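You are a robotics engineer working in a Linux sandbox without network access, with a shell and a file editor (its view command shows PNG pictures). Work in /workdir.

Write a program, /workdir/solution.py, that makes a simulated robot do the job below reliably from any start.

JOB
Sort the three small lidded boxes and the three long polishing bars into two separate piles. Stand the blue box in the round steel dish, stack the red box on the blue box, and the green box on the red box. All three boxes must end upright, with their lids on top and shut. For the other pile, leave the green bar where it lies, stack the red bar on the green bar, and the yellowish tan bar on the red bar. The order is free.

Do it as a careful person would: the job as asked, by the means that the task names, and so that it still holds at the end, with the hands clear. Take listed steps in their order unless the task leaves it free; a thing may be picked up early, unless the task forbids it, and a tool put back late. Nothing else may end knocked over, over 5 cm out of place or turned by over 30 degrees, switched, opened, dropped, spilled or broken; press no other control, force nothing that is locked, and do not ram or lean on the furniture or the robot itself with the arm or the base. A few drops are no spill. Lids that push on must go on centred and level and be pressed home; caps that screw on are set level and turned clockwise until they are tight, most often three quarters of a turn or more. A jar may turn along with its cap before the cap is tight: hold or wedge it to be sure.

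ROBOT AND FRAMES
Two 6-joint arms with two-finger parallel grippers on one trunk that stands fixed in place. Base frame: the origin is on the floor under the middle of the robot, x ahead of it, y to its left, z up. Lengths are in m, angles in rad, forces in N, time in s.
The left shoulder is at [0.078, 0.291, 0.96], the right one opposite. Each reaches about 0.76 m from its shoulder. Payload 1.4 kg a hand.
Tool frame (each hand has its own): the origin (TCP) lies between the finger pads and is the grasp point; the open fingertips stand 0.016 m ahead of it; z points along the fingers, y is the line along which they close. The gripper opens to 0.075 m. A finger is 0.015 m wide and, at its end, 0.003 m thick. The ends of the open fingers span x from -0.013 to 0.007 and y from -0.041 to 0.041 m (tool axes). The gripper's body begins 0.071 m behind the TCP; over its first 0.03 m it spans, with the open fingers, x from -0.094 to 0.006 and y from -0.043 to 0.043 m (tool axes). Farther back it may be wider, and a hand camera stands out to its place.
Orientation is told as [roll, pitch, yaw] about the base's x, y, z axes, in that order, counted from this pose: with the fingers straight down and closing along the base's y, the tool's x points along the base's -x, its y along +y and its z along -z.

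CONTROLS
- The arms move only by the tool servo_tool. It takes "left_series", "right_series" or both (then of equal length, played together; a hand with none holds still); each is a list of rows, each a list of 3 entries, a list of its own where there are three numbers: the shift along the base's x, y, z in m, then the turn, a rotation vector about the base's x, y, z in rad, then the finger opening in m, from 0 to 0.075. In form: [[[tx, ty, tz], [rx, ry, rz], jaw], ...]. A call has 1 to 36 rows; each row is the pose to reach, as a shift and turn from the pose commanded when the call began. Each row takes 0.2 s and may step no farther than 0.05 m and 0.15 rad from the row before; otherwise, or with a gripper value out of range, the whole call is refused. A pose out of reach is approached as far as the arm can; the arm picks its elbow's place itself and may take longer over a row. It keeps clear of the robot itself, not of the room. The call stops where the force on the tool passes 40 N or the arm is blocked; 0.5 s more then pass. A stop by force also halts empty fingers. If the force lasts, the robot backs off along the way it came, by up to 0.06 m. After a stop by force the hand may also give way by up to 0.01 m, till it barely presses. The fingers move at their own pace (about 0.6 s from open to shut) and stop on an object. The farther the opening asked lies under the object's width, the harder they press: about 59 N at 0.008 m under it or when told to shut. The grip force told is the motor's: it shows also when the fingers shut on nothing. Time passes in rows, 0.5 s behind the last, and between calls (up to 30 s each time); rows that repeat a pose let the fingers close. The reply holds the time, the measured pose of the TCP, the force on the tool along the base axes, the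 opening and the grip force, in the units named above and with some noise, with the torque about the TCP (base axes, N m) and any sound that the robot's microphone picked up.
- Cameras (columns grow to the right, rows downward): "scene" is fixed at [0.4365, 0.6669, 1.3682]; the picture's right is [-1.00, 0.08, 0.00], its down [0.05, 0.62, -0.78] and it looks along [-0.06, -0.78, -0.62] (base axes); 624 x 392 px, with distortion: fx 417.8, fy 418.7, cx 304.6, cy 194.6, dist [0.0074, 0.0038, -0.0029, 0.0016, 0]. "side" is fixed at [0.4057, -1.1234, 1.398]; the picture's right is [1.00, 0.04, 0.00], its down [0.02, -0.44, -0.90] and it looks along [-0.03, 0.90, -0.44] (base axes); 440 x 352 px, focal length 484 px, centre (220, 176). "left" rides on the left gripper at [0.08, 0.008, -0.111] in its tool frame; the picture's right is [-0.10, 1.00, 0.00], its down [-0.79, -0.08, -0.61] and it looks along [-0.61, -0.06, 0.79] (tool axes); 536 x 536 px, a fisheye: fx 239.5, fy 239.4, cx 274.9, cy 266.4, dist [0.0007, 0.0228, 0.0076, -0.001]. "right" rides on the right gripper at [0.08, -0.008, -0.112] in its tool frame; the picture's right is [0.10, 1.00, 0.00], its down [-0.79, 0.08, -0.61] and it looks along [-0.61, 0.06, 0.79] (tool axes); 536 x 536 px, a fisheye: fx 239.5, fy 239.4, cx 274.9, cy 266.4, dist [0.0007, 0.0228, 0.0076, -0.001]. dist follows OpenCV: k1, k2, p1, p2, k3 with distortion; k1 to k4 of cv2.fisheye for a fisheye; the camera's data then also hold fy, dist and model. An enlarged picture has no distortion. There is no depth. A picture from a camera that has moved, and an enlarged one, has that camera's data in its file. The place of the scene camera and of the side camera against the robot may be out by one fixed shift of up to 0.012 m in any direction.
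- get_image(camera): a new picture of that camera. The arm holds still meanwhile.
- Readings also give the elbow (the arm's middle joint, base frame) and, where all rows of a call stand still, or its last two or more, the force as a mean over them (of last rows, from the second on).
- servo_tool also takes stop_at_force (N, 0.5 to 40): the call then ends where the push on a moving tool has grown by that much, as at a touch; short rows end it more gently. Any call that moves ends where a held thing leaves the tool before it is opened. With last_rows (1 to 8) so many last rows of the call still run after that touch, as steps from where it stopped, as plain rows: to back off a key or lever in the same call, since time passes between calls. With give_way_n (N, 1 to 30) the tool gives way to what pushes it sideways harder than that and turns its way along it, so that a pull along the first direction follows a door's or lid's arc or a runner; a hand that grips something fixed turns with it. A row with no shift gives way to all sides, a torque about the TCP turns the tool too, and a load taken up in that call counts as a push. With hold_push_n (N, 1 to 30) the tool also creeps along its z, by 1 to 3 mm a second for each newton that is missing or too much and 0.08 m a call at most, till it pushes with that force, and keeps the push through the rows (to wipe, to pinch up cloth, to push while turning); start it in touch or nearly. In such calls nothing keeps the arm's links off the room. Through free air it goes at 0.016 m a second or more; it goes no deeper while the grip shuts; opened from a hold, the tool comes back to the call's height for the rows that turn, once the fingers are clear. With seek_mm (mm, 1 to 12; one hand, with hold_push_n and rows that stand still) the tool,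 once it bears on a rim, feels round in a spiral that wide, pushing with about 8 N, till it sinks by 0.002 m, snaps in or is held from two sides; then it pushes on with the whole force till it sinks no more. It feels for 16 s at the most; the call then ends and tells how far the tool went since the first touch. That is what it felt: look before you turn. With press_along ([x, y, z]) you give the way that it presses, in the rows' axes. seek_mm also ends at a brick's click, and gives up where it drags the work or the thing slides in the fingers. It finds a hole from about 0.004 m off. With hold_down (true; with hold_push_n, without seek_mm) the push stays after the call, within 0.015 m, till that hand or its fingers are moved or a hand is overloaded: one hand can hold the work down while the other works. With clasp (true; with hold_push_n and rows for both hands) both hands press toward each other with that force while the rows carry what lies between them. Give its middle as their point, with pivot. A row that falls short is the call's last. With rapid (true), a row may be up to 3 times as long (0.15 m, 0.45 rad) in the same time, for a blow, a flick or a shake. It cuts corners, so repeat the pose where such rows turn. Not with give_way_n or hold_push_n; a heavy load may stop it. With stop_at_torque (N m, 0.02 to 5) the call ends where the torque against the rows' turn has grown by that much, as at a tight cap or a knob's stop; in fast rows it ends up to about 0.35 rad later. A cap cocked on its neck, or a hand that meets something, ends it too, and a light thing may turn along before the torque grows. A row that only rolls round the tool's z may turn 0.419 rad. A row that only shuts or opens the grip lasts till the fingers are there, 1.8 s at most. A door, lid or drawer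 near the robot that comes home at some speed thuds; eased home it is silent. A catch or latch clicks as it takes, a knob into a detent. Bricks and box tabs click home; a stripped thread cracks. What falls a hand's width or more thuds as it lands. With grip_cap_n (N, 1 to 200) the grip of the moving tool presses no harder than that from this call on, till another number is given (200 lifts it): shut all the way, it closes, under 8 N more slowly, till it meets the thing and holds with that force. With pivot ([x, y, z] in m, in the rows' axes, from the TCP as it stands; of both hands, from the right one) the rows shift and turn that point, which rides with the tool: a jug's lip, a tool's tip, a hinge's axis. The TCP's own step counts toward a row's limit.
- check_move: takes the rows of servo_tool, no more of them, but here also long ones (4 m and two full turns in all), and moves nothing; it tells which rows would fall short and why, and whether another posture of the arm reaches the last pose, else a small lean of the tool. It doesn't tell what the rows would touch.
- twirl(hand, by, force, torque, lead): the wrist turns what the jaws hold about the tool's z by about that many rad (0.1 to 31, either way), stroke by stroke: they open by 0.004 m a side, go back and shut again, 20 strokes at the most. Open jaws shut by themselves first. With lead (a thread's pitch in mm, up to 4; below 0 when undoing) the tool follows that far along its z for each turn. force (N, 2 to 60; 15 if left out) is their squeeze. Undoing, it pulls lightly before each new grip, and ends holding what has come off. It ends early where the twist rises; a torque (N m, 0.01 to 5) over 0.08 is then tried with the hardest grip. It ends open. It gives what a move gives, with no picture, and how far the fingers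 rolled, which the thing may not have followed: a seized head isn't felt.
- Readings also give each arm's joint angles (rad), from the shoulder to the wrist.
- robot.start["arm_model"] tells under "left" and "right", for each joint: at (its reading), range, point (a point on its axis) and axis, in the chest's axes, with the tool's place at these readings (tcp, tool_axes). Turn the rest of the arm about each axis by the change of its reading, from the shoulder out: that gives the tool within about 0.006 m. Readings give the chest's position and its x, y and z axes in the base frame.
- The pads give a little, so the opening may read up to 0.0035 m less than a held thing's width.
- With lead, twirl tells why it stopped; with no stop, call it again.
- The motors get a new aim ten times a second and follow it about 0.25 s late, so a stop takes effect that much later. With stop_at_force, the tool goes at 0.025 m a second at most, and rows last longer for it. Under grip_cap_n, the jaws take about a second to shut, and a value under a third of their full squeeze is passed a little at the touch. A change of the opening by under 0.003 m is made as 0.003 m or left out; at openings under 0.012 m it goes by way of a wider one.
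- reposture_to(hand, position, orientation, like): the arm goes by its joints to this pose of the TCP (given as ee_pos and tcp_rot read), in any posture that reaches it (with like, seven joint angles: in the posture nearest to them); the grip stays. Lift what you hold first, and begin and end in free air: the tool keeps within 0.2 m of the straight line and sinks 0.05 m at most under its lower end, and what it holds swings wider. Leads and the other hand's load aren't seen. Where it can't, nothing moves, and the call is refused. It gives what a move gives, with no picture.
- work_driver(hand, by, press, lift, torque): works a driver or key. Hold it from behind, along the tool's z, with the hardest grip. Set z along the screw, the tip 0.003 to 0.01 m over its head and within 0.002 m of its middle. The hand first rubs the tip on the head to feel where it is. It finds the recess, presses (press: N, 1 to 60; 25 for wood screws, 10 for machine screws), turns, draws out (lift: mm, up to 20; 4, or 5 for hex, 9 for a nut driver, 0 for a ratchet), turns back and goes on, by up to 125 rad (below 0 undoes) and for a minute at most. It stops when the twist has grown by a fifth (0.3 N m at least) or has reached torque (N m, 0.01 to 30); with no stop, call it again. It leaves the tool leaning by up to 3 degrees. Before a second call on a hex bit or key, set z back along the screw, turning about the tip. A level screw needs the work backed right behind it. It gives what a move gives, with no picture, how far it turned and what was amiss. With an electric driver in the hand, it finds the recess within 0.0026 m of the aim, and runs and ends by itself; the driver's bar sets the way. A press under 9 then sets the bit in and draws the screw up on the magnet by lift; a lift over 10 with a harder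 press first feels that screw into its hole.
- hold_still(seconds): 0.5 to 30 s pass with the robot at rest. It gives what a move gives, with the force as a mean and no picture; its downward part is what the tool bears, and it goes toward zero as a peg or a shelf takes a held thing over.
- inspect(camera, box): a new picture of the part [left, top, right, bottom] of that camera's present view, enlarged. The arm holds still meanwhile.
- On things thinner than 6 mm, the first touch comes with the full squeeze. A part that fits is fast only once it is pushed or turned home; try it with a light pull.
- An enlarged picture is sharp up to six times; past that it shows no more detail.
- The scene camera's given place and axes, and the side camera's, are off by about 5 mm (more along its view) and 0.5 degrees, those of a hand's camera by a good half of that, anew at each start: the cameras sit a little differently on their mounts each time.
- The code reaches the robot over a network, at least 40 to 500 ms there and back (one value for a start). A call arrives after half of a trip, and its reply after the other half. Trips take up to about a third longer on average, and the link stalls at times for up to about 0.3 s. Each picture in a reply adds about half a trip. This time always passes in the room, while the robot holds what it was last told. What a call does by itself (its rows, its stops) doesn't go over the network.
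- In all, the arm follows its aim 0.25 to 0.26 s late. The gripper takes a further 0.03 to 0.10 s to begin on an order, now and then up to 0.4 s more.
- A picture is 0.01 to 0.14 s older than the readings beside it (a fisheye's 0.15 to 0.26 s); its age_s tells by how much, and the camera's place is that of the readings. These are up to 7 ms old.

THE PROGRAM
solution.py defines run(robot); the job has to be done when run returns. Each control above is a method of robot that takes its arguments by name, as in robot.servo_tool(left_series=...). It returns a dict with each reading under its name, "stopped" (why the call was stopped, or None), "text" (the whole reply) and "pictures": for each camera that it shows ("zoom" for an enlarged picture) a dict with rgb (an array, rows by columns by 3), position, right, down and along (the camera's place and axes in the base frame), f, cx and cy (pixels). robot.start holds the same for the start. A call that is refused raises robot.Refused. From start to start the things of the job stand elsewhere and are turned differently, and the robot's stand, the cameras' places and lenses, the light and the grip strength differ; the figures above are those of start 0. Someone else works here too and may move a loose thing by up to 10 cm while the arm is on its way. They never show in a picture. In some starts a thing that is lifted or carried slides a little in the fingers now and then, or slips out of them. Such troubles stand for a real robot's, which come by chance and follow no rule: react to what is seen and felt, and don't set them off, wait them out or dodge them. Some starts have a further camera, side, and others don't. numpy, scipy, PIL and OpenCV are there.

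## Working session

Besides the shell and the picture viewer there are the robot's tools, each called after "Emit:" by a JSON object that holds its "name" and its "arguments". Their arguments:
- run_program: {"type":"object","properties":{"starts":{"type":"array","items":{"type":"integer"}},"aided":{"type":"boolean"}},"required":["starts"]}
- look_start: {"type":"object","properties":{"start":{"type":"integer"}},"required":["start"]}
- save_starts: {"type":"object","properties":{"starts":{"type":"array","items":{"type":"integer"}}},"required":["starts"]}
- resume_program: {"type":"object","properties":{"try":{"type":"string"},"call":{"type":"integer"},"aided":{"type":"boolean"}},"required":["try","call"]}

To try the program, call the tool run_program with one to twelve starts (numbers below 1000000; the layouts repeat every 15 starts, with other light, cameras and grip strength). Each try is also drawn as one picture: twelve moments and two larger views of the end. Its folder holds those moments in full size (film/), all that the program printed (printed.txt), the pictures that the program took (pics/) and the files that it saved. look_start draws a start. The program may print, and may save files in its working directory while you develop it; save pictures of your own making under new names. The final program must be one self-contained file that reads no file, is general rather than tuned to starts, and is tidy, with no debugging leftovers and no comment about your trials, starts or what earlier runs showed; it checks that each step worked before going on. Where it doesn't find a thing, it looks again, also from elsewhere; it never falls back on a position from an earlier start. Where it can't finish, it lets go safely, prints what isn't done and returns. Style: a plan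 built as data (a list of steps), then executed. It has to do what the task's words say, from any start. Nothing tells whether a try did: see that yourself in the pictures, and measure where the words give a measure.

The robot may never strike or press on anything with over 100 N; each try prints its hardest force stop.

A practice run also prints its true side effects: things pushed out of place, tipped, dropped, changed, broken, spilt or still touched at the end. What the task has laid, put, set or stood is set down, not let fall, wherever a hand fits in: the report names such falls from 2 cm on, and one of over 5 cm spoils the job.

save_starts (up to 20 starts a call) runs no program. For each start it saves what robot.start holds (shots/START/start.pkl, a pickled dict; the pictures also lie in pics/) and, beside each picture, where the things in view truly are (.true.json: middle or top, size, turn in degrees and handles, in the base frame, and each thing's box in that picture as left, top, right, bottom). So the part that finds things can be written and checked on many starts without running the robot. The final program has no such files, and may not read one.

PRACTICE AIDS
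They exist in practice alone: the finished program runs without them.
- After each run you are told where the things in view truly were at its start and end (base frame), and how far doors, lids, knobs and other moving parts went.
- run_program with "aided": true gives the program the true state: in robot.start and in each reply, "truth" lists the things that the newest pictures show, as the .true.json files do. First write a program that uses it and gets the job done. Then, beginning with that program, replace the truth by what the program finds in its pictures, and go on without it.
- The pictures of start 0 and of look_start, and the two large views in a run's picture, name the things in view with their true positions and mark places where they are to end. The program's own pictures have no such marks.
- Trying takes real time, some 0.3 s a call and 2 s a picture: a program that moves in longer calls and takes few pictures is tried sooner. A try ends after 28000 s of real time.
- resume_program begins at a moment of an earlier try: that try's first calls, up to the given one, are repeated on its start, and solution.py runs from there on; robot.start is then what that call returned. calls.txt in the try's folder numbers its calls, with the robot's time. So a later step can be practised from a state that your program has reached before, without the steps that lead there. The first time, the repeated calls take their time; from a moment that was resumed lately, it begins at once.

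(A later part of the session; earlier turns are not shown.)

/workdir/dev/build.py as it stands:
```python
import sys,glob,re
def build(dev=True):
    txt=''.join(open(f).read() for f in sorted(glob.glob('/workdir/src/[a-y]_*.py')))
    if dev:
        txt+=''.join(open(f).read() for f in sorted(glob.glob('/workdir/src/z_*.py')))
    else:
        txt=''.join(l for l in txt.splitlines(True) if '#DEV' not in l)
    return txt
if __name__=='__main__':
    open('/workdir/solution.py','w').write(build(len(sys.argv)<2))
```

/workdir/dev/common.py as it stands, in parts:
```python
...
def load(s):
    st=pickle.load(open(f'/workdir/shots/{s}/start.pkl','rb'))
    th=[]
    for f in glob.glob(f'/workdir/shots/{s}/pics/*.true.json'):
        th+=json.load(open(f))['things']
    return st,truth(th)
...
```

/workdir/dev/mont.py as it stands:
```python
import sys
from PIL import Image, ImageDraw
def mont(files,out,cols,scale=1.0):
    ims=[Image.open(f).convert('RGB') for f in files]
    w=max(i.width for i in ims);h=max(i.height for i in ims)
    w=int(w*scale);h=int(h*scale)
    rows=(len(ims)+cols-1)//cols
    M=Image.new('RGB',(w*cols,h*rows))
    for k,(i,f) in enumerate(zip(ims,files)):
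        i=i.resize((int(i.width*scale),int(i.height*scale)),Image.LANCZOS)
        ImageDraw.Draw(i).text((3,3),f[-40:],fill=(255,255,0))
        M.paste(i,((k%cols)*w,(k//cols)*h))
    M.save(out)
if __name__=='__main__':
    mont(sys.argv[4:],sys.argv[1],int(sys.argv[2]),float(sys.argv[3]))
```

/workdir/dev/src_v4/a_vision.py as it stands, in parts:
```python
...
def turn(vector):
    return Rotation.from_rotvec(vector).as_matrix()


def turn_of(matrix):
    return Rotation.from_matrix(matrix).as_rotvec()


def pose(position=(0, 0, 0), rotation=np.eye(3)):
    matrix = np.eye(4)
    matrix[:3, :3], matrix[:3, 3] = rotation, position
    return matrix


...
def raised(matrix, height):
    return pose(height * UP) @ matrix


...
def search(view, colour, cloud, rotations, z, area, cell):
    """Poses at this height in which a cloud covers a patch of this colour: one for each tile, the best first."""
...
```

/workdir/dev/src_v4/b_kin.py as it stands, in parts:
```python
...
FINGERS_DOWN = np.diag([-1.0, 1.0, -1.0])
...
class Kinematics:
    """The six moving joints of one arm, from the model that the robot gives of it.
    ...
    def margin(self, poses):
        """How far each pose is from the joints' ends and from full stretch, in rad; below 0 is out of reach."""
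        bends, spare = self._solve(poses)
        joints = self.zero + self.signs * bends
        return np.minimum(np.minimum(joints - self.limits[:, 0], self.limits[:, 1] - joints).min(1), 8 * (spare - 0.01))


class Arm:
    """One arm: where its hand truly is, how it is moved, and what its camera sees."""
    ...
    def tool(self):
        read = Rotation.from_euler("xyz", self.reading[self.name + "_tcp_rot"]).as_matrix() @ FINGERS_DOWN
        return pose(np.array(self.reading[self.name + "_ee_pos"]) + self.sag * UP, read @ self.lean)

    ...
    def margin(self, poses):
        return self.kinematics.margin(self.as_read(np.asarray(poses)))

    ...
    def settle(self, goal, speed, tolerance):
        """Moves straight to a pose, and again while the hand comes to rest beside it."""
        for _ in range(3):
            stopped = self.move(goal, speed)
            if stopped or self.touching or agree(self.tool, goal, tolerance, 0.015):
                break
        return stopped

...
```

Emit:
{"name": "run_program", "arguments": {"starts": [50,1,2,3,4,5,14,9], "aided": true}}

```text
start 50: the program ran to its end; ended at 351 s after 238 calls; force stops 0; side effects: none; picture: runs/025_start50/film.png
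truly, at the start (base frame, m): ring box middle [0.379, 0.008, 0.77], turned -111.0 degrees; steel parts dish middle [0.559, 0.042, 0.781], turned -90.0 degrees; ring box middle [0.416, 0.13, 0.77], turned -48.0 degrees; blue ring box lid middle [0.379, 0.008, 0.791], turned to -0.0 degrees (shut 0.0, open 95.0); ring box middle [0.558, 0.195, 0.77], turned 19.0 degrees; red ring box lid middle [0.416, 0.13, 0.791], turned to -0.0 degrees (shut 0.0, open 95.0); red rouge bar middle [0.421, -0.121, 0.772], turned -51.0 degrees; green compound bar middle [0.55, -0.194, 0.772], turned 102.0 degrees; new tan compound bar middle [0.422, -0.297, 0.772], turned 31.0 degrees; green ring box lid middle [0.558, 0.195, 0.791], turned to -0.0 degrees (shut 0.0, open 95.0); mid-size patterned cast silver ring middle [0.67, 0.278, 0.77], turned 174.0 degrees; small cast silver signet ring middle [0.666, 0.316, 0.768], turned -119.0 degrees; casting dish middle [0.685, 0.3, 0.769], turned 94.0 degrees; small narrow plain cast silver ring middle [0.704, 0.268, 0.768], turned -27.0 degrees; mid-size cast silver signet ring middle [0.703, 0.301, 0.769], turned 40.0 degrees; large wide plain cast silver ring middle [0.698, 0.333, 0.769], turned 107.0 degrees
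truly, at the end (base frame, m): ring box middle [0.557, 0.042, 0.784], turned -91.0 degrees; steel parts dish middle [0.559, 0.042, 0.781], turned -90.0 degrees; ring box middle [0.562, 0.042, 0.821], turned -91.0 degrees; blue ring box lid middle [0.557, 0.042, 0.805], turned to -0.0 degrees (shut 0.0, open 95.0); ring box middle [0.564, 0.04, 0.858], turned 88.0 degrees; red ring box lid middle [0.562, 0.042, 0.842], turned to -0.0 degrees (shut 0.0, open 95.0); red rouge bar middle [0.549, -0.194, 0.796], turned -78.0 degrees; green compound bar middle [0.55, -0.194, 0.772], turned 102.0 degrees; new tan compound bar middle [0.547, -0.195, 0.82], turned 100.0 degrees
truly, parts that move: blue ring box lid turns from 0 (shut) to 95 (open) degrees: -0 at the start, -0 to -0 on the way, -0 at the end; red ring box lid turns from 0 (shut) to 95 (open) degrees: -0 at the start, -0 to -0 on the way, -0 at the end; green ring box lid turns from 0 (shut) to 95 (open) degrees: -0 at the start, -0 to -0 on the way, -0 at the end; sanding spindle turns from 0 (shut) to 360 (open) degrees: 0 at the start, 0 to 0 on the way, 0 at the end
test: let fall ('blue box', 'hover')
Stacking the blue box: the blue box is not between the fingers.
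clock 351.0 pictures 83 real 285

start 1: the program ran to its end; ended at 428 s after 260 calls; force stops 0; side effects: ring box tipped; picture: runs/025_start1/film.png
truly, at the start (base frame, m): ring box middle [0.347, 0.046, 0.77], turned -124.0 degrees; steel parts dish middle [0.53, 0.09, 0.781], turned 90.0 degrees; ring box middle [0.369, 0.145, 0.77], turned 56.0 degrees; blue ring box lid middle [0.347, 0.046, 0.791], turned to -0.0 degrees (shut 0.0, open 95.0); ring box middle [0.42, 0.311, 0.77], turned -26.0 degrees; red ring box lid middle [0.369, 0.145, 0.791], turned to -0.0 degrees (shut 0.0, open 95.0); red rouge bar middle [0.374, -0.135, 0.772], turned -70.0 degrees; green compound bar middle [0.513, -0.043, 0.772], turned -79.0 degrees; new tan compound bar middle [0.519, -0.127, 0.772], turned -79.0 degrees; green ring box lid middle [0.42, 0.311, 0.791], turned to -0.0 degrees (shut 0.0, open 95.0); motor cord middle [0.641, -0.412, 0.782]; mid-size patterned cast silver ring middle [0.62, 0.328, 0.77], turned 174.0 degrees; small cast silver signet ring middle [0.616, 0.366, 0.768], turned -119.0 degrees
truly, at the end (base frame, m): ring box middle [0.544, 0.108, 0.784], turned -135.0 degrees; steel parts dish middle [0.53, 0.09, 0.781], turned 90.0 degrees; ring box middle [0.509, 0.07, 0.802], turned 42.0 degrees; blue ring box lid middle [0.544, 0.108, 0.805], turned to -0.0 degrees (shut 0.0, open 95.0); ring box middle [0.42, 0.311, 0.77], turned -26.0 degrees; red ring box lid middle [0.499, 0.06, 0.817], turned to 0.0 degrees (shut 0.0, open 95.0); red rouge bar middle [0.511, -0.043, 0.796], turned -79.0 degrees; green compound bar middle [0.513, -0.043, 0.772], turned -79.0 degrees; new tan compound bar middle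 [0.512, -0.042, 0.82], turned -79.0 degrees; green ring box lid middle [0.42, 0.311, 0.791], turned to -0.0 degrees (shut 0.0, open 95.0)
truly, parts that move: blue ring box lid turns from 0 (shut) to 95 (open) degrees: -0 at the start, -0 to 0.1 on the way, -0 at the end; red ring box lid turns from 0 (shut) to 95 (open) degrees: -0 at the start, -0 to -0 on the way, 0 at the end; green ring box lid turns from 0 (shut) to 95 (open) degrees: -0 at the start, -0 to -0 on the way, -0 at the end; outlet switch turns from -12 (shut) to 12 (open) degrees: 12 at the start, 12 to 12 on the way, 12 at the end; sanding spindle turns from 0 (shut) to 360 (open) degrees: 0 at the start, 0 to 0 on the way, 0 at the end
test: let fall ('red box', 'lookout')
Stacking the red box: the red box is not between the fingers.
Stacking the red box: no hand can take the red box to the blue box.
Stacking the red box: no hand can take the red box to the blue box.
Stacking the red box: no hand can take the red box to the blue box.
Stacking the red box: no hand can take the red box to the blue box.
Stacking the red box: no hand can take the red box to the blue box.
Stacking the red box: no hand can take the red box to the blue box.
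Stacking the red box: no hand can take the red box to the blue box.
Not done: the red box is not known to stand well on the blue box.
Not done: the green box is not known to stand well on the red box.
clock 427.4 pictures 107 real 344

start 2: the program ran to its end; ended at 497 s after 270 calls; force stops 0; side effects: ring box was dropped, not set down; picture: runs/025_start2/film.png
truly, at the start (base frame, m): ring box middle [0.353, -0.036, 0.77], turned 162.0 degrees; steel parts dish middle [0.53, 0.04, 0.781], turned 90.0 degrees; ring box middle [0.409, 0.093, 0.77], turned 162.0 degrees; blue ring box lid middle [0.353, -0.036, 0.791], turned to -0.0 degrees (shut 0.0, open 95.0); ring box middle [0.525, 0.289, 0.77], turned 178.0 degrees; red ring box lid middle [0.409, 0.093, 0.791], turned to -0.0 degrees (shut 0.0, open 95.0); red rouge bar middle [0.384, -0.229, 0.772], turned 25.0 degrees; green compound bar middle [0.509, -0.168, 0.772], turned 117.0 degrees; new tan compound bar middle [0.473, -0.282, 0.772], turned 163.0 degrees; green ring box lid middle [0.525, 0.289, 0.791], turned to -0.0 degrees (shut 0.0, open 95.0)
truly, at the end (base frame, m): ring box middle [0.531, 0.039, 0.784], turned 119.0 degrees; steel parts dish middle [0.53, 0.04, 0.781], turned 90.0 degrees; ring box middle [0.533, 0.038, 0.821], turned -151.0 degrees; blue ring box lid middle [0.531, 0.039, 0.805], turned to -0.0 degrees (shut 0.0, open 95.0); ring box middle [0.65, 0.072, 0.771], turned -161.0 degrees; red ring box lid middle [0.533, 0.038, 0.842], turned to -0.0 degrees (shut 0.0, open 95.0); red rouge bar middle [0.507, -0.169, 0.796], turned 117.0 degrees; green compound bar middle [0.509, -0.168, 0.772], turned 117.0 degrees; new tan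 compound bar middle [0.508, -0.171, 0.82], turned 117.0 degrees
truly, parts that move: blue ring box lid turns from 0 (shut) to 95 (open) degrees: -0 at the start, -0 to -0 on the way, -0 at the end; red ring box lid turns from 0 (shut) to 95 (open) degrees: -0 at the start, -0 to -0 on the way, -0 at the end; green ring box lid turns from 0 (shut) to 95 (open) degrees: -0 at the start, -0 to -0 on the way, -0 at the end; sanding spindle turns from 0 (shut) to 360 (open) degrees: 0 at the start, 0 to 0 on the way, 0 at the end; table drawer slides from 0 (shut) to 330 (open) mm: 92 at the start, 92 to 92 on the way, 92 at the end
Stacking the blue box: lost sight of the blue box.
test: let fall ('green box', 'lookout')
Stacking the green box: the green box is not between the fingers.
Stacking the green box: no hand can take the green box to the red box.
Stacking the green box: no hand can take the green box to the red box.
Stacking the green box: no hand can take the green box to the red box.
Stacking the green box: no hand can take the green box to the red box.
Stacking the green box: no hand can take the green box to the red box.
Stacking the green box: no hand can take the green box to the red box.
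Stacking the green box: no hand can take the green box to the red box.
Not done: the green box is not known to stand well on the red box.
clock 495.6 pictures 105 real 406

start 3: the program ran to its end; ended at 406 s after 260 calls; force stops 0; side effects: none; picture: runs/025_start3/film.png
truly, at the start (base frame, m): ring box middle [0.351, -0.023, 0.77], turned -112.0 degrees; steel parts dish middle [0.525, 0.04, 0.781], turned -94.0 degrees; ring box middle [0.392, 0.164, 0.77], turned 86.0 degrees; blue ring box lid middle [0.351, -0.023, 0.791], turned to -0.0 degrees (shut 0.0, open 95.0); ring box middle [0.445, 0.251, 0.77], turned -109.0 degrees; red ring box lid middle [0.392, 0.164, 0.791], turned to -0.0 degrees (shut 0.0, open 95.0); red rouge bar middle [0.354, -0.12, 0.772], turned 100.0 degrees; green compound bar middle [0.505, -0.142, 0.772], turned 63.0 degrees; new tan compound bar middle [0.461, -0.314, 0.772], turned -31.0 degrees; green ring box lid middle [0.445, 0.251, 0.791], turned to -0.0 degrees (shut 0.0, open 95.0); mid-size patterned cast silver ring middle [0.62, 0.278, 0.77], turned 174.0 degrees; small cast silver signet ring middle [0.616, 0.316, 0.768], turned -119.0 degrees; casting dish middle [0.635, 0.3, 0.769], turned 94.0 degrees; small narrow plain cast silver ring middle [0.654, 0.268, 0.768], turned -27.0 degrees; mid-size cast silver signet ring middle [0.653, 0.301, 0.769], turned 40.0 degrees; large wide plain cast silver ring middle [0.648, 0.333, 0.769], turned 107.0 degrees
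truly, at the end (base frame, m): ring box middle [0.527, 0.04, 0.784], turned -44.0 degrees; steel parts dish middle [0.525, 0.04, 0.781], turned -94.0 degrees; ring box middle [0.529, 0.041, 0.821], turned 46.0 degrees; blue ring box lid middle [0.527, 0.04, 0.805], turned to -0.0 degrees (shut 0.0, open 95.0); ring box middle [0.534, 0.038, 0.858], turned -133.0 degrees; red ring box lid middle [0.529, 0.041, 0.842], turned to -0.0 degrees (shut 0.0, open 95.0); red rouge bar middle [0.506, -0.143, 0.796], turned 63.0 degrees; green compound bar middle [0.505, -0.142, 0.772], turned 63.0 degrees; new tan compound bar middle [0.507, -0.147, 0.82], turned -118.0 degrees
truly, parts that move: blue ring box lid turns from 0 (shut) to 95 (open) degrees: -0 at the start, -0 to -0 on the way, -0 at the end; red ring box lid turns from 0 (shut) to 95 (open) degrees: -0 at the start, -0 to -0 on the way, -0 at the end; green ring box lid turns from 0 (shut) to 95 (open) degrees: -0 at the start, -0 to 31 on the way, -0 at the end; sanding spindle turns from 0 (shut) to 360 (open) degrees: 0 at the start, 0 to 0 on the way, 0 at the end
test: let fall ('green box', 'hover')
Stacking the green box: the green box slid in the fingers.
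clock 405.7 pictures 89 real 323

start 4: the program ran to its end; ended at 516 s after 314 calls; force stops 0; side effects: spare bar was dropped, not set down; picture: runs/025_start4/film.png
truly, at the start (base frame, m): ring box middle [0.343, 0.034, 0.77], turned -59.0 degrees; steel parts dish middle [0.53, 0.125, 0.781], turned -3.0 degrees; ring box middle [0.391, 0.153, 0.77], turned -82.0 degrees; blue ring box lid middle [0.343, 0.034, 0.791], turned to -0.0 degrees (shut 0.0, open 95.0); ring box middle [0.508, 0.266, 0.77], turned 18.0 degrees; red ring box lid middle [0.391, 0.153, 0.791], turned to -0.0 degrees (shut 0.0, open 95.0); red rouge bar middle [0.38, -0.05, 0.772], turned 90.0 degrees; green compound bar middle [0.538, -0.053, 0.772], turned -67.0 degrees; new tan compound bar middle [0.355, -0.115, 0.772], turned 111.0 degrees; green ring box lid middle [0.508, 0.266, 0.791], turned to -0.0 degrees (shut 0.0, open 95.0); mid-size patterned cast silver ring middle [0.62, 0.328, 0.77], turned 174.0 degrees; small cast silver signet ring middle [0.616, 0.366, 0.768], turned -119.0 degrees; casting dish middle [0.635, 0.35, 0.769], turned 94.0 degrees; small narrow plain cast silver ring middle [0.654, 0.318, 0.768], turned -27.0 degrees; mid-size cast silver signet ring middle [0.653, 0.351, 0.769], turned 40.0 degrees; large wide plain cast silver ring middle [0.648, 0.383, 0.769], turned 107.0 degrees
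truly, at the end (base frame, m): ring box middle [0.529, 0.125, 0.784], turned -92.0 degrees; steel parts dish middle [0.53, 0.124, 0.781], turned -3.0 degrees; ring box middle [0.527, 0.122, 0.821], turned -92.0 degrees; blue ring box lid middle [0.529, 0.125, 0.805], turned to -0.0 degrees (shut 0.0, open 95.0); ring box middle [0.527, 0.123, 0.858], turned 88.0 degrees; red ring box lid middle [0.527, 0.122, 0.842], turned to -0.0 degrees (shut 0.0, open 95.0); red rouge bar middle [0.536, -0.054, 0.796], turned 113.0 degrees; green compound bar middle [0.538, -0.053, 0.772], turned -67.0 degrees; new tan compound bar middle [0.518, 0.025, 0.775], turned 29.0 degrees
truly, parts that move: blue ring box lid turns from 0 (shut) to 95 (open) degrees: -0 at the start, -0 to -0 on the way, -0 at the end; red ring box lid turns from 0 (shut) to 95 (open) degrees: -0 at the start, -0 to 0.1 on the way, -0 at the end; green ring box lid turns from 0 (shut) to 95 (open) degrees: -0 at the start, -0 to 0.1 on the way, -0 at the end; outlet switch turns from -12 (shut) to 12 (open) degrees: 12 at the start, 12 to 12 on the way, 12 at the end; sanding spindle turns from 0 (shut) to 360 (open) degrees: 0 at the start, 0 to 0 on the way, 0 at the end
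test: let fall ('tan bar', 'lookout')
Stacking the tan bar: the tan bar is not between the fingers.
Stacking the tan bar: the tan bar is not where it was taken to be.
Stacking the tan bar: lost sight of the tan bar.
Stacking the tan bar: lost sight of the tan bar.
Stacking the tan bar: the tan bar could not be made out.
Stacking the tan bar: no hand can take the tan bar to the red bar.
Stacking the tan bar: no hand can take the tan bar to the red bar.
Stacking the tan bar: no hand can take the tan bar to the red bar.
Not done: the tan bar is not known to stand well on the red bar.
clock 515.7 pictures 114 real 387

start 5: the program ran to its end; ended at 380 s after 227 calls; force stops 0; side effects: none; picture: runs/025_start5/film.png
truly, at the start (base frame, m): ring box middle [0.379, 0.008, 0.77], turned -111.0 degrees; steel parts dish middle [0.559, 0.042, 0.781], turned -90.0 degrees; ring box middle [0.416, 0.13, 0.77], turned -48.0 degrees; blue ring box lid middle [0.379, 0.008, 0.791], turned to -0.0 degrees (shut 0.0, open 95.0); ring box middle [0.558, 0.195, 0.77], turned 19.0 degrees; red ring box lid middle [0.416, 0.13, 0.791], turned to -0.0 degrees (shut 0.0, open 95.0); red rouge bar middle [0.421, -0.121, 0.772], turned -51.0 degrees; green compound bar middle [0.55, -0.194, 0.772], turned 102.0 degrees; new tan compound bar middle [0.422, -0.297, 0.772], turned 31.0 degrees; green ring box lid middle [0.558, 0.195, 0.791], turned to -0.0 degrees (shut 0.0, open 95.0); mid-size patterned cast silver ring middle [0.67, 0.278, 0.77], turned 174.0 degrees; small cast silver signet ring middle [0.666, 0.316, 0.768], turned -119.0 degrees
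truly, at the end (base frame, m): ring box middle [0.56, 0.043, 0.784], turned -106.0 degrees; steel parts dish middle [0.559, 0.042, 0.781], turned -90.0 degrees; ring box middle [0.562, 0.045, 0.821], turned -106.0 degrees; blue ring box lid middle [0.559, 0.043, 0.805], turned to -0.0 degrees (shut 0.0, open 95.0); ring box middle [0.563, 0.04, 0.858], turned 74.0 degrees; red ring box lid middle [0.562, 0.045, 0.842], turned to -0.0 degrees (shut 0.0, open 95.0); red rouge bar middle [0.549, -0.194, 0.796], turned -79.0 degrees; green compound bar middle [0.55, -0.194, 0.772], turned 102.0 degrees; new tan compound bar middle [0.55, -0.192, 0.82], turned 100.0 degrees
truly, parts that move: blue ring box lid turns from 0 (shut) to 95 (open) degrees: -0 at the start, -0 to -0 on the way, -0 at the end; red ring box lid turns from 0 (shut) to 95 (open) degrees: -0 at the start, -0 to -0 on the way, -0 at the end; green ring box lid turns from 0 (shut) to 95 (open) degrees: -0 at the start, -0 to -0 on the way, -0 at the end; sanding spindle turns from 0 (shut) to 360 (open) degrees: 0 at the start, 0 to 0 on the way, 0 at the end
test: let fall ('red bar', 'lookout')
Stacking the red bar: the red bar is not between the fingers.
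clock 378.8 pictures 83 real 287

start 14: the program ran to its end; ended at 475 s after 244 calls; force stops 0; side effects: none; picture: runs/025_start14/film.png
truly, at the start (base frame, m): ring box middle [0.334, 0.045, 0.77], turned 62.0 degrees; steel parts dish middle [0.531, 0.105, 0.781], turned -93.0 degrees; ring box middle [0.498, 0.242, 0.77], turned 10.0 degrees; blue ring box lid middle [0.334, 0.045, 0.791], turned to -0.0 degrees (shut 0.0, open 95.0); ring box middle [0.528, 0.353, 0.77], turned 63.0 degrees; red ring box lid middle [0.498, 0.242, 0.791], turned to -0.0 degrees (shut 0.0, open 95.0); red rouge bar middle [0.392, -0.071, 0.772], turned -115.0 degrees; green compound bar middle [0.534, -0.124, 0.772], turned -104.0 degrees; new tan compound bar middle [0.399, -0.204, 0.772], turned -52.0 degrees; green ring box lid middle [0.528, 0.353, 0.791], turned to -0.0 degrees (shut 0.0, open 95.0); mid-size patterned cast silver ring middle [0.62, 0.328, 0.77], turned 174.0 degrees; small cast silver signet ring middle [0.616, 0.366, 0.768], turned -119.0 degrees; casting dish middle [0.635, 0.35, 0.769], turned 94.0 degrees; small narrow plain cast silver ring middle [0.654, 0.318, 0.768], turned -27.0 degrees; mid-size cast silver signet ring middle [0.653, 0.351, 0.769], turned 40.0 degrees; large wide plain cast silver ring middle [0.648, 0.383, 0.769], turned 107.0 degrees
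truly, at the end (base frame, m): ring box middle [0.532, 0.107, 0.784], turned 47.0 degrees; steel parts dish middle [0.531, 0.105, 0.781], turned -93.0 degrees; ring box middle [0.536, 0.106, 0.821], turned 46.0 degrees; blue ring box lid middle [0.533, 0.107, 0.805], turned to -0.0 degrees (shut 0.0, open 95.0); ring box middle [0.535, 0.106, 0.858], turned 46.0 degrees; red ring box lid middle [0.536, 0.106, 0.842], turned to -0.0 degrees (shut 0.0, open 95.0); red rouge bar middle [0.535, -0.124, 0.796], turned -104.0 degrees; green compound bar middle [0.534, -0.124, 0.772], turned -104.0 degrees; new tan compound bar middle [0.531, -0.124, 0.82], turned -105.0 degrees
truly, parts that move: blue ring box lid turns from 0 (shut) to 95 (open) degrees: -0 at the start, -0 to -0 on the way, -0 at the end; red ring box lid turns from 0 (shut) to 95 (open) degrees: -0 at the start, -0 to -0 on the way, -0 at the end; green ring box lid turns from 0 (shut) to 95 (open) degrees: -0 at the start, -0 to 0.3 on the way, -0 at the end; outlet switch turns from -12 (shut) to 12 (open) degrees: 12 at the start, 12 to 12 on the way, 12 at the end; sanding spindle turns from 0 (shut) to 360 (open) degrees: 0 at the start, 0 to 0 on the way, 0 at the end
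Stacking the red box: lost sight of the red box.
test: let fall ('green box', 'travel')
Stacking the green box: the green box is not between the fingers.
clock 474.6 pictures 85 real 342

start 9: the program ran to its end; ended at 578 s after 342 calls; force stops 0; side effects: none; picture: runs/025_start9/film.png
truly, at the start (base frame, m): ring box middle [0.297, -0.115, 0.77], turned -86.0 degrees; steel parts dish middle [0.48, -0.01, 0.781], turned 90.0 degrees; ring box middle [0.353, 0.029, 0.77], turned 90.0 degrees; blue ring box lid middle [0.297, -0.115, 0.791], turned to -0.0 degrees (shut 0.0, open 95.0); ring box middle [0.411, 0.218, 0.77], turned -140.0 degrees; red ring box lid middle [0.353, 0.029, 0.791], turned to -0.0 degrees (shut 0.0, open 95.0); red rouge bar middle [0.296, -0.225, 0.772], turned 150.0 degrees; green compound bar middle [0.48, -0.216, 0.772], turned -110.0 degrees; new tan compound bar middle [0.307, -0.383, 0.772], turned 55.0 degrees; green ring box lid middle [0.411, 0.218, 0.791], turned to -0.0 degrees (shut 0.0, open 95.0); motor cord middle [0.591, -0.512, 0.782]; mid-size patterned cast silver ring middle [0.57, 0.228, 0.77], turned 174.0 degrees; small cast silver signet ring middle [0.566, 0.266, 0.768], turned -119.0 degrees; small narrow plain cast silver ring middle [0.604, 0.218, 0.768], turned -27.0 degrees; casting dish middle [0.585, 0.25, 0.769], turned 94.0 degrees; plastic bag middle [0.662, -0.522, 0.766]
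truly, at the end (base frame, m): ring box middle [0.481, -0.009, 0.784], turned -149.0 degrees; steel parts dish middle [0.48, -0.01, 0.781], turned 90.0 degrees; ring box middle [0.48, -0.012, 0.821], turned 31.0 degrees; blue ring box lid middle [0.48, -0.009, 0.805], turned to -0.0 degrees (shut 0.0, open 95.0); ring box middle [0.48, -0.011, 0.858], turned -149.0 degrees; red ring box lid middle [0.48, -0.012, 0.842], turned to -0.0 degrees (shut 0.0, open 95.0); red rouge bar middle [0.48, -0.216, 0.796], turned 69.0 degrees; green compound bar middle [0.48, -0.216, 0.772], turned -110.0 degrees; new tan compound bar middle [0.479, -0.22, 0.82], turned 69.0 degrees
truly, parts that move: blue ring box lid turns from 0 (shut) to 95 (open) degrees: -0 at the start, -0 to 0.3 on the way, -0 at the end; red ring box lid turns from 0 (shut) to 95 (open) degrees: -0 at the start, -0 to 0.3 on the way, -0 at the end; green ring box lid turns from 0 (shut) to 95 (open) degrees: -0 at the start, -0 to 0.1 on the way, -0 at the end; sanding spindle turns from 0 (shut) to 360 (open) degrees: 0 at the start, 0 to 0 on the way, 0 at the end
test: let fall ('blue box', 'lookout')
Stacking the blue box: the blue box is not between the fingers.
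Stacking the blue box: the hand does not come to rest at the blue box.
Stacking the blue box: the hand does not come to rest at the blue box.
Stacking the blue box: the hand does not come to rest at the blue box.
Stacking the blue box: the hand does not come to rest at the blue box.
Stacking the blue box: the hand does not come to rest at the blue box.
clock 577.0 pictures 106 real 401
```

```bash
cd /workdir && mv src/z_inject.py dev/z_inject2.py && python dev/build.py final && cmp solution.py dev/final_022.py && echo same_as_022
```

```text
same_as_022
```

```bash
cd /workdir && for s in 1 2 4; do ls runs/025_start$s/pics/*zoom.png | tail -2; done > /tmp/l.txt; python dev/mont.py /tmp/m.png 6 0.5 $(cat /tmp/l.txt); awk '/INJECT/{f=1} f' runs/025_start9/log.txt | grep -v "neighbour\|locate" | cut -c1-165 | head -50
```

```text
[180 #44] INJECT ('blue box', 'lookout') [ 0.479 -0.003  0.859]
[183 #44] TROUBLE the blue box is not between the fingers
[189 #44]   ! None ['right hand out of reach, approached as far as the arm can: row 15 (row 15: joint 4 at its end (1 is at the shoulder); short by 0.004 m and 0.0 r
[199 #44] travel right [ 0.479 -0.003  0.93 ] merit -0.016 cruise 0.913
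[214 #46] placed blue box [7.  1.7]
[214 #46] measure blue box [ 0.4712 -0.0011] yaw 19 q 0.87 share 1.00 lean [1.3 1.3 0.1] sag -2.9 err [1.7 6.4 0. ] yaw 0.5
[214 #46] travel right [ 0.469 -0.002  0.88 ] merit 0.000 cruise 0.893
[223 #48] measure blue box [0.4678 0.0019] yaw 19 q 0.99 share 1.00 lean [0.5 1.7 0.4] sag -3.2 err [-1.7  9.4  0. ] yaw -0.0
[223 #48] grasp right pitch 20 cost 0.08 clasp 8.74 [0.015 0.026]
[232 #49] measure blue box [0.4684 0.0018] yaw 18 q 0.85 share 1.00 lean [0.6 1.8 0.4] sag -3.7 err [-1.1  9.3  0. ] yaw -0.5
[232 #49]   off [-3.2 -5.4  6.2] [-1.1  1.4 -0.4]
[238 #50] measure blue box [0.4691 0.    ] yaw 18 q 0.92 share 1.00 lean [0.5 2.1 0.4] sag -3.5 err [-0.3  7.5  0. ] yaw -0.6
[238 #50]   off [-4.8 -5.3  4.3] [-1.1  1.3 -0.2]
[244 #51] measure blue box [0.4693 0.    ] yaw 18 q 0.84 share 1.00 lean [0.6 2.1 0.4] sag -3.6 err [-0.2  7.5  0. ] yaw -0.7
[244 #51]   off [-7.2 -5.   6.5] [-1.1  1.9  0. ]
[244 #51] TROUBLE the hand does not come to rest at the blue box
[244 #51] travel right [ 0.467 -0.001  0.88 ] merit 0.000 cruise 0.869
[254 #53] measure blue box [ 4.688e-01 -1.000e-04] yaw 19 q 0.98 share 1.00 lean [0.5 2.2 0.4] sag -2.9 err [-0.7  7.4  0. ] yaw -0.3
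[254 #53] grasp right pitch 20 cost 0.08 clasp 6.61 [0.021 0.009]
[265 #54] measure blue box [0.4688 0.0011] yaw 18 q 0.90 share 1.00 lean [0.5 2.2 0.4] sag -4.0 err [-0.7  8.6  0. ] yaw -0.6
[265 #54]   off [-7.7 -4.3 10.5] [-1.   1.8 -0.1]
[271 #55] measure blue box [0.4677 0.0023] yaw 19 q 0.91 share 1.00 lean [0.5 2.2 0.4] sag -4.0 err [-1.8  9.8  0. ] yaw -0.5
[271 #55]   off [-7.6 -3.2  9.8] [-0.6  1.8  0.3]
[277 #56] measure blue box [0.4677 0.0025] yaw 19 q 0.88 share 1.00 lean [0.5 2.4 0.5] sag -4.0 err [-1.8 10.   0. ] yaw -0.5
[277 #56]   off [-3.6 -3.9  8.9] [-0.8  0.8 -0.1]
[277 #56] TROUBLE the hand does not come to rest at the blue box
[277 #56] travel right [0.466 0.002 0.88 ] merit 0.000 cruise 0.868
[287 #58] measure blue box [0.4676 0.0005] yaw 19 q 1.00 share 1.00 lean [0.5 2.4 0.4] sag -3.2 err [-1.9  8.   0. ] yaw -0.4
[287 #58] grasp right pitch 20 cost 0.08 clasp 4.47 [0.012 0.022]
[295 #59] measure blue box [4.695e-01 2.000e-04] yaw 18 q 0.88 share 1.00 lean [0.5 2.4 0.4] sag -4.1 err [-0.   7.7  0. ] yaw -0.9
[295 #59]   off [-5.4 -3.2 11. ] [-0.6  1.7 -0. ]
[301 #60] measure blue box [ 4.69e-01 -1.00e-04] yaw 18 q 0.89 share 1.00 lean [0.5 2.5 0.5] sag -3.6 err [-0.5  7.3  0. ] yaw -0.6
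[301 #60]   off [-6.6 -5.3  6.3] [-1.4  1.3  0.7]
[307 #61] measure blue box [0.4676 0.0022] yaw 18 q 0.88 share 1.00 lean [0.5 2.5 0.5] sag -3.6 err [-1.9  9.6  0. ] yaw -0.6
[307 #61]   off [-5.5 -3.8  7.4] [-1.   1.1 -0. ]
[307 #61] TROUBLE the hand does not come to rest at the blue box
[307 #61] travel right [0.466 0.002 0.88 ] merit 0.000 cruise 0.869
[316 #63] measure blue box [ 4.681e-01 -1.000e-04] yaw 19 q 0.99 share 1.00 lean [0.5 2.5 0.4] sag -3.4 err [-1.4  7.3  0. ] yaw -0.4
[316 #63] grasp right pitch 20 cost 0.08 clasp 2.33 [0.013 0.021]
[326 #64] measure blue box [0.4677 0.0019] yaw 18 q 0.90 share 1.00 lean [0.5 2.5 0.4] sag -3.7 err [-1.8  9.3  0. ] yaw -0.6
[326 #64]   off [-6.2 -2.8  7.7] [-0.7  1.8 -0.2]
[332 #65] measure blue box [0.4683 0.0011] yaw 18 q 0.89 share 1.00 lean [0.5 2.6 0.4] sag -3.8 err [-1.2  8.6  0. ] yaw -0.6
[332 #65]   off [-5.8 -5.6  5.3] [-1.2  1.4 -0. ]
[337 #66] measure blue box [0.4686 0.0005] yaw 18 q 0.85 share 1.00 lean [0.5 2.6 0.5] sag -3.7 err [-0.8  8.   0. ] yaw -0.6
[337 #66]   off [-7.2 -6.   4.8] [-1.4  1.7  0.4]
[337 #66] TROUBLE the hand does not come to rest at the blue box
[337 #66] travel right [ 0.467 -0.     0.88 ] merit 0.000 cruise 0.870
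[347 #68] measure blue box [0.4685 0.0007] yaw 19 q 0.99 share 1.00 lean [0.4 2.4 0.5] sag -4.0 err [-1.   8.2  0. ] yaw -0.4
[347 #68] grasp right pitch 20 cost 0.08 clasp 0.22 [0.012 0.032]
[358 #69] measure blue box [0.4679 0.0024] yaw 18 q 0.87 share 1.00 lean [0.4 2.4 0.5] sag -4.0 err [-1.5  9.8  0. ] yaw -0.6
```

View /tmp/m.png

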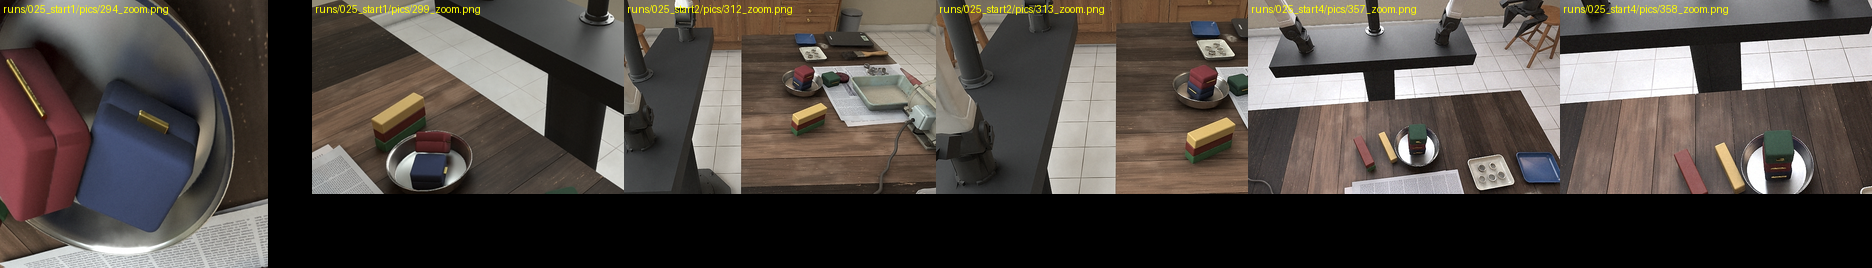

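```bash
cd /workdir && grep "out of reach" runs/025_start9/log.txt; grep -l "out of reach" runs/0*/log.txt | tr '\n' ' '; python - <<'E'
import pickle,numpy as np
np.set_printoptions(suppress=True,linewidth=200)
C=pickle.load(open('runs/025_start9/calls.pkl','rb'))
for c in C:
    if 168<c['clock']<236 and 'lag' in c: print(round(c['clock']),len(c['rows']),'lag',(c['lag']*1000).round(),'miss',(c['miss']*1000).round(1),'trail',(c['trail'][:,1:4]*1000).round().ravel(),np.round(c['q'],2)[[3,4]])
E
```

```text
[189 #44]   ! None ['right hand out of reach, approached as far as the arm can: row 15 (row 15: joint 4 at its end (1 is at the shoulder); short by 0.004 m and 0.0 rad)']
runs/012_start10/log.txt runs/012_start21/log.txt runs/015_start11/log.txt runs/015_start27/log.txt runs/015_start6/log.txt runs/025_start9/log.txt 168 7 lag [  0. -13.  -6.   2.  -2.   4.] miss [ 0.6 -0.5  1.3] trail [-14.  -7.  -8.   6.   7.   4.] [1.91 0.86]
172 11 lag [-2.  5. -1. -2.  8. 10.] miss [ 0.7 -0.4  1. ] trail [-14.  -7.  -8.   6.   7.   4.] [1.62 0.96]
175 11 lag [-3. 10. -7. -0.  4.  6.] miss [-0.2 -0.8  1.1] trail [-14.  -5.  -8.   6.   7.   2.] [1.28 1.11]
178 13 lag [-5. 11. -5.  2.  1.  7.] miss [0.5 0.1 1. ] trail [-14.  -6.  -8.   7.   7.   2.] [0.72 1.38]
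180 3 lag [-5.  7.  9. -5. -7.  7.] miss [ 0.8 -0.  -1.7] trail [-14.  -6.  -8.   8.   7.   2.] [0.73 1.37]
189 25 lag [  1.  40. -40.  40.  -5.   5.] miss [ 15.1  10.9 -18.4] trail [-14.  -6.  -8.   8.   7.   2.] [0.51 1.49]
190 2 lag [ -1.  40. -40.  40.  -4.  -2.] miss [  5.    2.1 -42.9] trail [-14.  -8.  -8.   8.   7.   4.] [0.56 1.5 ]
195 20 lag [  3.  40. -40.  40.   6.   2.] miss [  5.5   3.8 -23. ] trail [-14.  -8.  -8.   8.   7.   4.] [0.57 1.5 ]
199 20 lag [  1.  40. -40.  40.   3.   1.] miss [  5.7   2.  -22. ] trail [-11.  -8.  -8.   8.   7.   4.] [0.58 1.5 ]
206 26 lag [  1.  -3. -40.  40. -24. -10.] miss [  2.4   0.2 -34.9] trail [-11.  -8.  -8.   8.   7.   4.] [0.83 1.08]
208 8 lag [ -5. -16. -40.  40. -16.  -7.] miss [  1.1   3.1 -35.1] trail [-9. -8. -5.  8.  5.  4.] [0.98 0.95]
210 7 lag [ -5.   1. -40.  40.  -7.   5.] miss [  1.4  -1.5 -21.2] trail [-11.  -8.  -3.   8.   2.   4.] [0.96 0.98]
212 5 lag [ -5.  10. -40.  40. -15.  -2.] miss [  1.9  -0.4 -23.6] trail [-11.  -8.  -3.   8.   2.   7.] [0.95 0.98]
214 5 lag [ -1.   4. -40.  40. -16.  -3.] miss [  2.1   1.6 -21. ] trail [-11.  -8.  -3.   8.   2.   7.] [0.94 0.99]
217 6 lag [  3. -40. -40.  40.  -5.   4.] miss [  4.4   1.  -30.9] trail [-11.  -8.  -3.   8.   2.   7.] [1.15 0.79]
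219 6 lag [  0. -40. -40.  40. -17.  -5.] miss [  3.7   0.8 -13. ] trail [-11.  -8.  -0.   8.  -0.   7.] [1.15 0.81]
221 5 lag [  1. -35. -40.  40. -18.   1.] miss [ 3.6  2.4 -9. ] trail [-13.  -8.  -0.   8.  -0.   7.] [1.14 0.82]
223 5 lag [ -0. -11. -40.  40. -15.  -0.] miss [  2.8   3.5 -13.3] trail [-13.  -8.  -0.   8.  -0.   7.] [1.14 0.81]
226 3 lag [  4. -33. -40.  40.  -4.   4.] miss [ -2.7  -4.4 -23.9] trail [-13.  -8.  -0.   8.  -0.   7.] [1.22 0.76]
227 5 lag [  0. -40. -40.  40. -16.  -3.] miss [  1.8   1.8 -15.3] trail [-13.  -8.  -0.   8.  -0.   7.] [1.19 0.76]
229 3 lag [ -6. -40. -40.  40. -21.  -1.] miss [ 5.3  5.  -9.8] trail [-13.  -8.  -0.   8.  -0.   7.] [1.25 0.67]
231 6 lag [ -5. -39. -40.  40. -19.  -4.] miss [ 4.9  3.1 -6.7] trail [-13.  -8.   2.   8.  -0.   7.] [1.24 0.69]
232 5 lag [ -1. -38. -40.  40.  -9.  -0.] miss [ 3.9  5.2 -5.7] trail [-13.  -8.   2.   8.  -0.   7.] [1.23 0.69]
234 5 lag [ -4. -40. -40.  40.  -8.   3.] miss [ 6.1  3.  -6.3] trail [-13.  -8.   2.   8.  -0.   7.] [1.24 0.69]
```

```bash
cd /workdir && grep -h "out of reach" runs/01*/log.txt | cut -c1-260 | head -12; python - <<'E'
exec(open('dev/t_plan.py').read().split("if __name__")[0])
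np.set_printoptions(suppress=True,linewidth=200)
st,_=load(9); K=Kinematics(st['arm_model']['right'],np.array(st['chest position'])); print(K.limits.T)
import glob
Q=[];M=[];W=[]
for r in glob.glob('runs/02[1345]_*'):
    for c in pickle.load(open(r+'/calls.pkl','rb')):
        Q.append(np.delete(c['q'],2)); M.append(c['mine'])
        if 'wanted' in c and 'start9' not in r: W.append(c['wanted']+c['lag'])
Q=np.array(Q);M=np.array(M);W=np.array(W)
print('read range',Q.min(0),Q.max(0)); print('diff',np.abs(Q-M).max(0).round(4)); print('command range',W.min(0).round(3),W.max(0).round(3))
for c in pickle.load(open('runs/025_start9/calls.pkl','rb')):
    if 186<c['clock']<191: print(c['text'],c['q'],np.round(c['rows'][-1][0],4),np.round(c['rows'][min(14,len(c['rows'])-1)][0],4),c['pos'])
E
```

```text
[90 #12]   ! None ['right hand out of reach, approached as far as the arm can: row 1 (row 1: joint 4 at its end (1 is at the shoulder); short by 0.003 m and 0.07 rad)']
[91 #12]   ! None ['right hand out of reach, approached as far as the arm can: row 2 (row 2: joint 4 at its end (1 is at the shoulder); short by 0.002 m and 0.07 rad)']
[354 #43]   ! None ['right hand out of reach, approached as far as the arm can: row 24 (row 24: joint 4 at its end (1 is at the shoulder); short by 0.001 m and 0.07 rad)']
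[356 #43]   ! None ['right hand out of reach, approached as far as the arm can: row 7 (row 7: joint 4 at its end (1 is at the shoulder); short by 0.005 m and 0.035 rad)']
[330 #65]   ! None ['right hand out of reach, approached as far as the arm can: row 16 (row 16: joint 4 at its end (1 is at the shoulder); short by 0.008 m and 0.052 rad)']
[330 #65]   ! None ['right hand out of reach, approached as far as the arm can: row 2 (row 2: joint 4 at its end (1 is at the shoulder); short by 0.016 m and 0.087 rad)']
[282 #60]   ! None ["right hand out of reach, approached as far as the arm can: row 1 (row 1: the arm can't take that pose from this posture; short by 0.0 m and 0.052 rad)"]
[368 #81]   ! None ["left hand out of reach, approached as far as the arm can: row 4 (row 4: the arm can't take that pose from this posture; short by 0.014 m and 0.0 rad)"]
[153 #34]   ! None ['right hand out of reach, approached as far as the arm can: row 18 (row 18: joint 4 at its end (1 is at the shoulder); short by 0.015 m and 0.087 rad)']
[155 #34]   ! None ['right hand out of reach, approached as far as the arm can: row 4 (row 4: joint 4 at its end (1 is at the shoulder); short by 0.02 m and 0.122 rad)']
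[[-2.58309 -1.53589  0.03491 -1.53589  0.03491 -2.05949]
 [ 3.01942  2.05949  3.05433  1.53589  3.10669  2.05949]]
read range [-1.443 -0.164  0.311 -0.213  0.864 -1.768] [1.075 1.161 2.566 1.503 2.271 1.96 ]
diff [0.0029 0.0163 0.0333 0.0172 0.0032 0.0035]
command range [-1.445 -0.162  0.2   -0.222  0.851 -1.77 ] [1.078 1.223 2.57  1.532 2.278 1.965]
clock: 188.7
left_ee_pos: [0.1334, 0.5605, 0.9692]
left_tcp_rot: [0.002, 0.002, 1.894]
left_contact_force: [0.2, 0.2, -1.0]
left_moment: [0.02, -0.03, 0.01]
left_gripper_width: 0.075
left_gripper_force: 0.1
left_joint angles: [-1.377, 0.14, 0.0, 1.719, 1.286, 1.571, 0.518]
left_elbow: [0.0711, 0.356 [0.555, 1.082, 0.0, 0.51, 1.492, 1.62, 1.864] [-0.0049  0.0021  0.0714] [-0.0008  0.0043  0.0428] [0.4891, 0.006, 0.898]
clock: 189.8
left_ee_pos: [0.1334, 0.5605, 0.9692]
left_tcp_rot: [0.002, 0.002, 1.894]
left_contact_force: [-0.3, -0.6, 0.5]
left_moment: [0.02, 0.01, 0.0]
left_gripper_width: 0.075
left_gripper_force: 0.1
left_joint angles: [-1.377, 0.14, 0.0, 1.719, 1.286, 1.571, 0.518]
left_elbow: [0.0711, 0.3561 [0.55, 1.1, 0.0, 0.564, 1.501, 1.618, 1.861] [-0.0046 -0.0067 -0.0167] [-0.0046 -0.0067 -0.0167] [0.4785, -0.0031, 0.8748]
```

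```bash
cd /workdir && cat src/a_vision.py src/b_kin.py | grep -v '#DEV' > solution.py && cat >> solution.py <<'E'

def run(robot):
    np.set_printoptions(suppress=True, precision=4, linewidth=200)
    arm = Arm(robot, "right")
    for x, y in ((0.40, -0.2), (0.48, -0.05)):
        g = pose((x, y, 0.90), FINGERS_DOWN @ turn([0, 0.2, 0]))
        zs = np.arange(0.85, 1.1, 0.002)
        m = arm.margin([pose((x, y, z), g[:3, :3]) for z in zs])
        z = zs[np.flatnonzero(m > 0.06)[-1]]
        g[2, 3] = z
        arm.settle(g, 0.02, 0.002)
        c0 = arm.command.copy()
        print('at', arm.tool[:3, 3], 'command', c0[:3, 3], 'margin', arm.margin([c0]))
        rows = [[[0, 0, 0.004 * k], [0, 0, 0], 0.075] for k in range(1, 30)] if x < 0.45 else [[[0, 0, 0.049 * k], [0, 0, 0], 0.075] for k in range(1, 4)]
        r = arm.reading = robot.servo_tool(right_series=rows)
        line_ = [l for l in r['text'].splitlines() if 'reach' in l]
        print([k for k in r if not k.startswith(('left', 'right'))], r['stopped'], line_)
        import re
        n = int(re.search(r'row (\d+)', line_[0])[1])
        c1 = raised(c0, rows[n - 1][0][2])
        print(' row pose', c1[:3, 3], 'margin', arm.margin([c1]), 'read', arm.tool[:3, 3], turn_of(arm.tool[:3, :3] @ c1[:3, :3].T), r['right_joint angles'])
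        r = arm.reading = robot.servo_tool(right_series=[[[0, 0, -0.008 * k], [0, 0, 0], 0.075] for k in range(1, 11)])
        print(' after -0.08', arm.tool[:3, 3], 'if row pose', raised(c1, -0.08)[:3, 3], turn_of(arm.tool[:3, :3] @ c1[:3, :3].T), [l for l in r['text'].splitlines() if 'reach' in l])
        r = arm.reading = robot.servo_tool(right_series=[[[0, 0, 0.004 * k], [0, 0, 0], 0.075] for k in range(1, 6)])
        print(' after +0.02', arm.tool[:3, 3], 'if row pose', raised(c1, -0.06)[:3, 3], turn_of(arm.tool[:3, :3] @ c1[:3, :3].T))
        arm.command = raised(c1, -0.06)
E
```

```text
(no output)
```

Emit:
{"name": "run_program", "arguments": {"starts": [9], "aided": true}}

```text
start 9: the program crashed; ended at 10 s after 4 calls; force stops 0; side effects: none; picture: runs/026_start9/film.png
truly, at the start (base frame, m): ring box middle [0.297, -0.115, 0.77], turned -86.0 degrees; steel parts dish middle [0.48, -0.01, 0.781], turned 90.0 degrees; ring box middle [0.353, 0.029, 0.77], turned 90.0 degrees; blue ring box lid middle [0.297, -0.115, 0.791], turned to -0.0 degrees (shut 0.0, open 95.0); ring box middle [0.411, 0.218, 0.77], turned -140.0 degrees; red ring box lid middle [0.353, 0.029, 0.791], turned to -0.0 degrees (shut 0.0, open 95.0); red rouge bar middle [0.296, -0.225, 0.772], turned 150.0 degrees; green compound bar middle [0.48, -0.216, 0.772], turned -110.0 degrees; new tan compound bar middle [0.307, -0.383, 0.772], turned 55.0 degrees; green ring box lid middle [0.411, 0.218, 0.791], turned to -0.0 degrees (shut 0.0, open 95.0); motor cord middle [0.591, -0.512, 0.782]; mid-size patterned cast silver ring middle [0.57, 0.228, 0.77], turned 174.0 degrees; small cast silver signet ring middle [0.566, 0.266, 0.768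], turned -119.0 degrees; small narrow plain cast silver ring middle [0.604, 0.218, 0.768], turned -27.0 degrees; casting dish middle [0.585, 0.25, 0.769], turned 94.0 degrees; plastic bag middle [0.662, -0.522, 0.766]
truly, at the end (base frame, m): ring box middle [0.297, -0.115, 0.77], turned -86.0 degrees; steel parts dish middle [0.48, -0.01, 0.781], turned 90.0 degrees; ring box middle [0.353, 0.029, 0.77], turned 90.0 degrees; blue ring box lid middle [0.297, -0.115, 0.791], turned to -0.0 degrees (shut 0.0, open 95.0); ring box middle [0.411, 0.218, 0.77], turned -140.0 degrees; red ring box lid middle [0.353, 0.029, 0.791], turned to -0.0 degrees (shut 0.0, open 95.0); red rouge bar middle [0.296, -0.225, 0.772], turned 150.0 degrees; green compound bar middle [0.48, -0.216, 0.772], turned -110.0 degrees; new tan compound bar middle [0.307, -0.383, 0.772], turned 55.0 degrees; green ring box lid middle [0.411, 0.218, 0.791], turned to -0.0 degrees (shut 0.0, open 95.0); motor cord middle [0.591, -0.512, 0.782]; red polishing mop middle [0.665, 0.056, 0.769], turned 90.0 degrees; dust tray middle [0.771, -0.079, 0.783], turned 93.0 degrees; lower newspaper sheet middle [0.758, -0.04, 0.76], its own corners [[0.955, -0.191, 0.76], [0.931, 0.138, 0.76], [0.562, 0.111, 0.761], [0.586, -0.219, 0.761]], 100% lying open; mid-size patterned cast silver ring middle [0.57, 0.228, 0.77], turned 174.0 degrees; wire scrap middle [0.795, -0.128, 0.765], turned 90.0 degrees
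truly, parts that move: blue ring box lid turns from 0 (shut) to 95 (open) degrees: -0 at the start, -0 to -0 on the way, -0 at the end; red ring box lid turns from 0 (shut) to 95 (open) degrees: -0 at the start, -0 to -0 on the way, -0 at the end; green ring box lid turns from 0 (shut) to 95 (open) degrees: -0 at the start, -0 to -0 on the way, -0 at the end
at [ 0.4004 -0.2002  0.922 ] command [ 0.3996 -0.198   0.9196] margin [0.0554]
['stopped', 'text', 'clock', 'chest position', 'chest axes', 'truth', 'pictures'] None ['right hand out of reach, approached as far as the arm can: row 5 (row 5: joint 4 at its end (1 is at the shoulder); short by 0.005 m and 0.0 rad)']
 row pose [ 0.3996 -0.198   0.9396] margin [-0.0228] read [ 0.3991 -0.1996  0.9344] [-0.0072 -0.0058  0.0002] [0.237, 0.705, 0.0, 1.108, 1.529, 1.527, 0.236]
 after -0.08 [ 0.4009 -0.1986  0.8595] if row pose [ 0.3996 -0.198   0.8596] [-0.0033 -0.0178  0.0013] []
 after +0.02 [ 0.3979 -0.1995  0.8705] if row pose [ 0.3996 -0.198   0.8796] [-0.0081  0.0032 -0.0006]
Traceback (most recent call last):
  File "solution.py", line 615, in run
    z = zs[np.flatnonzero(m > 0.06)[-1]]
           ~~~~~~~~~~~~~~~~~~~~~~~~^^^^
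IndexError: index -1 is out of bounds for axis 0 with size 0
```

```bash
cd /workdir && cp dev/final_022.py solution.py
```

```text
(no output)
```

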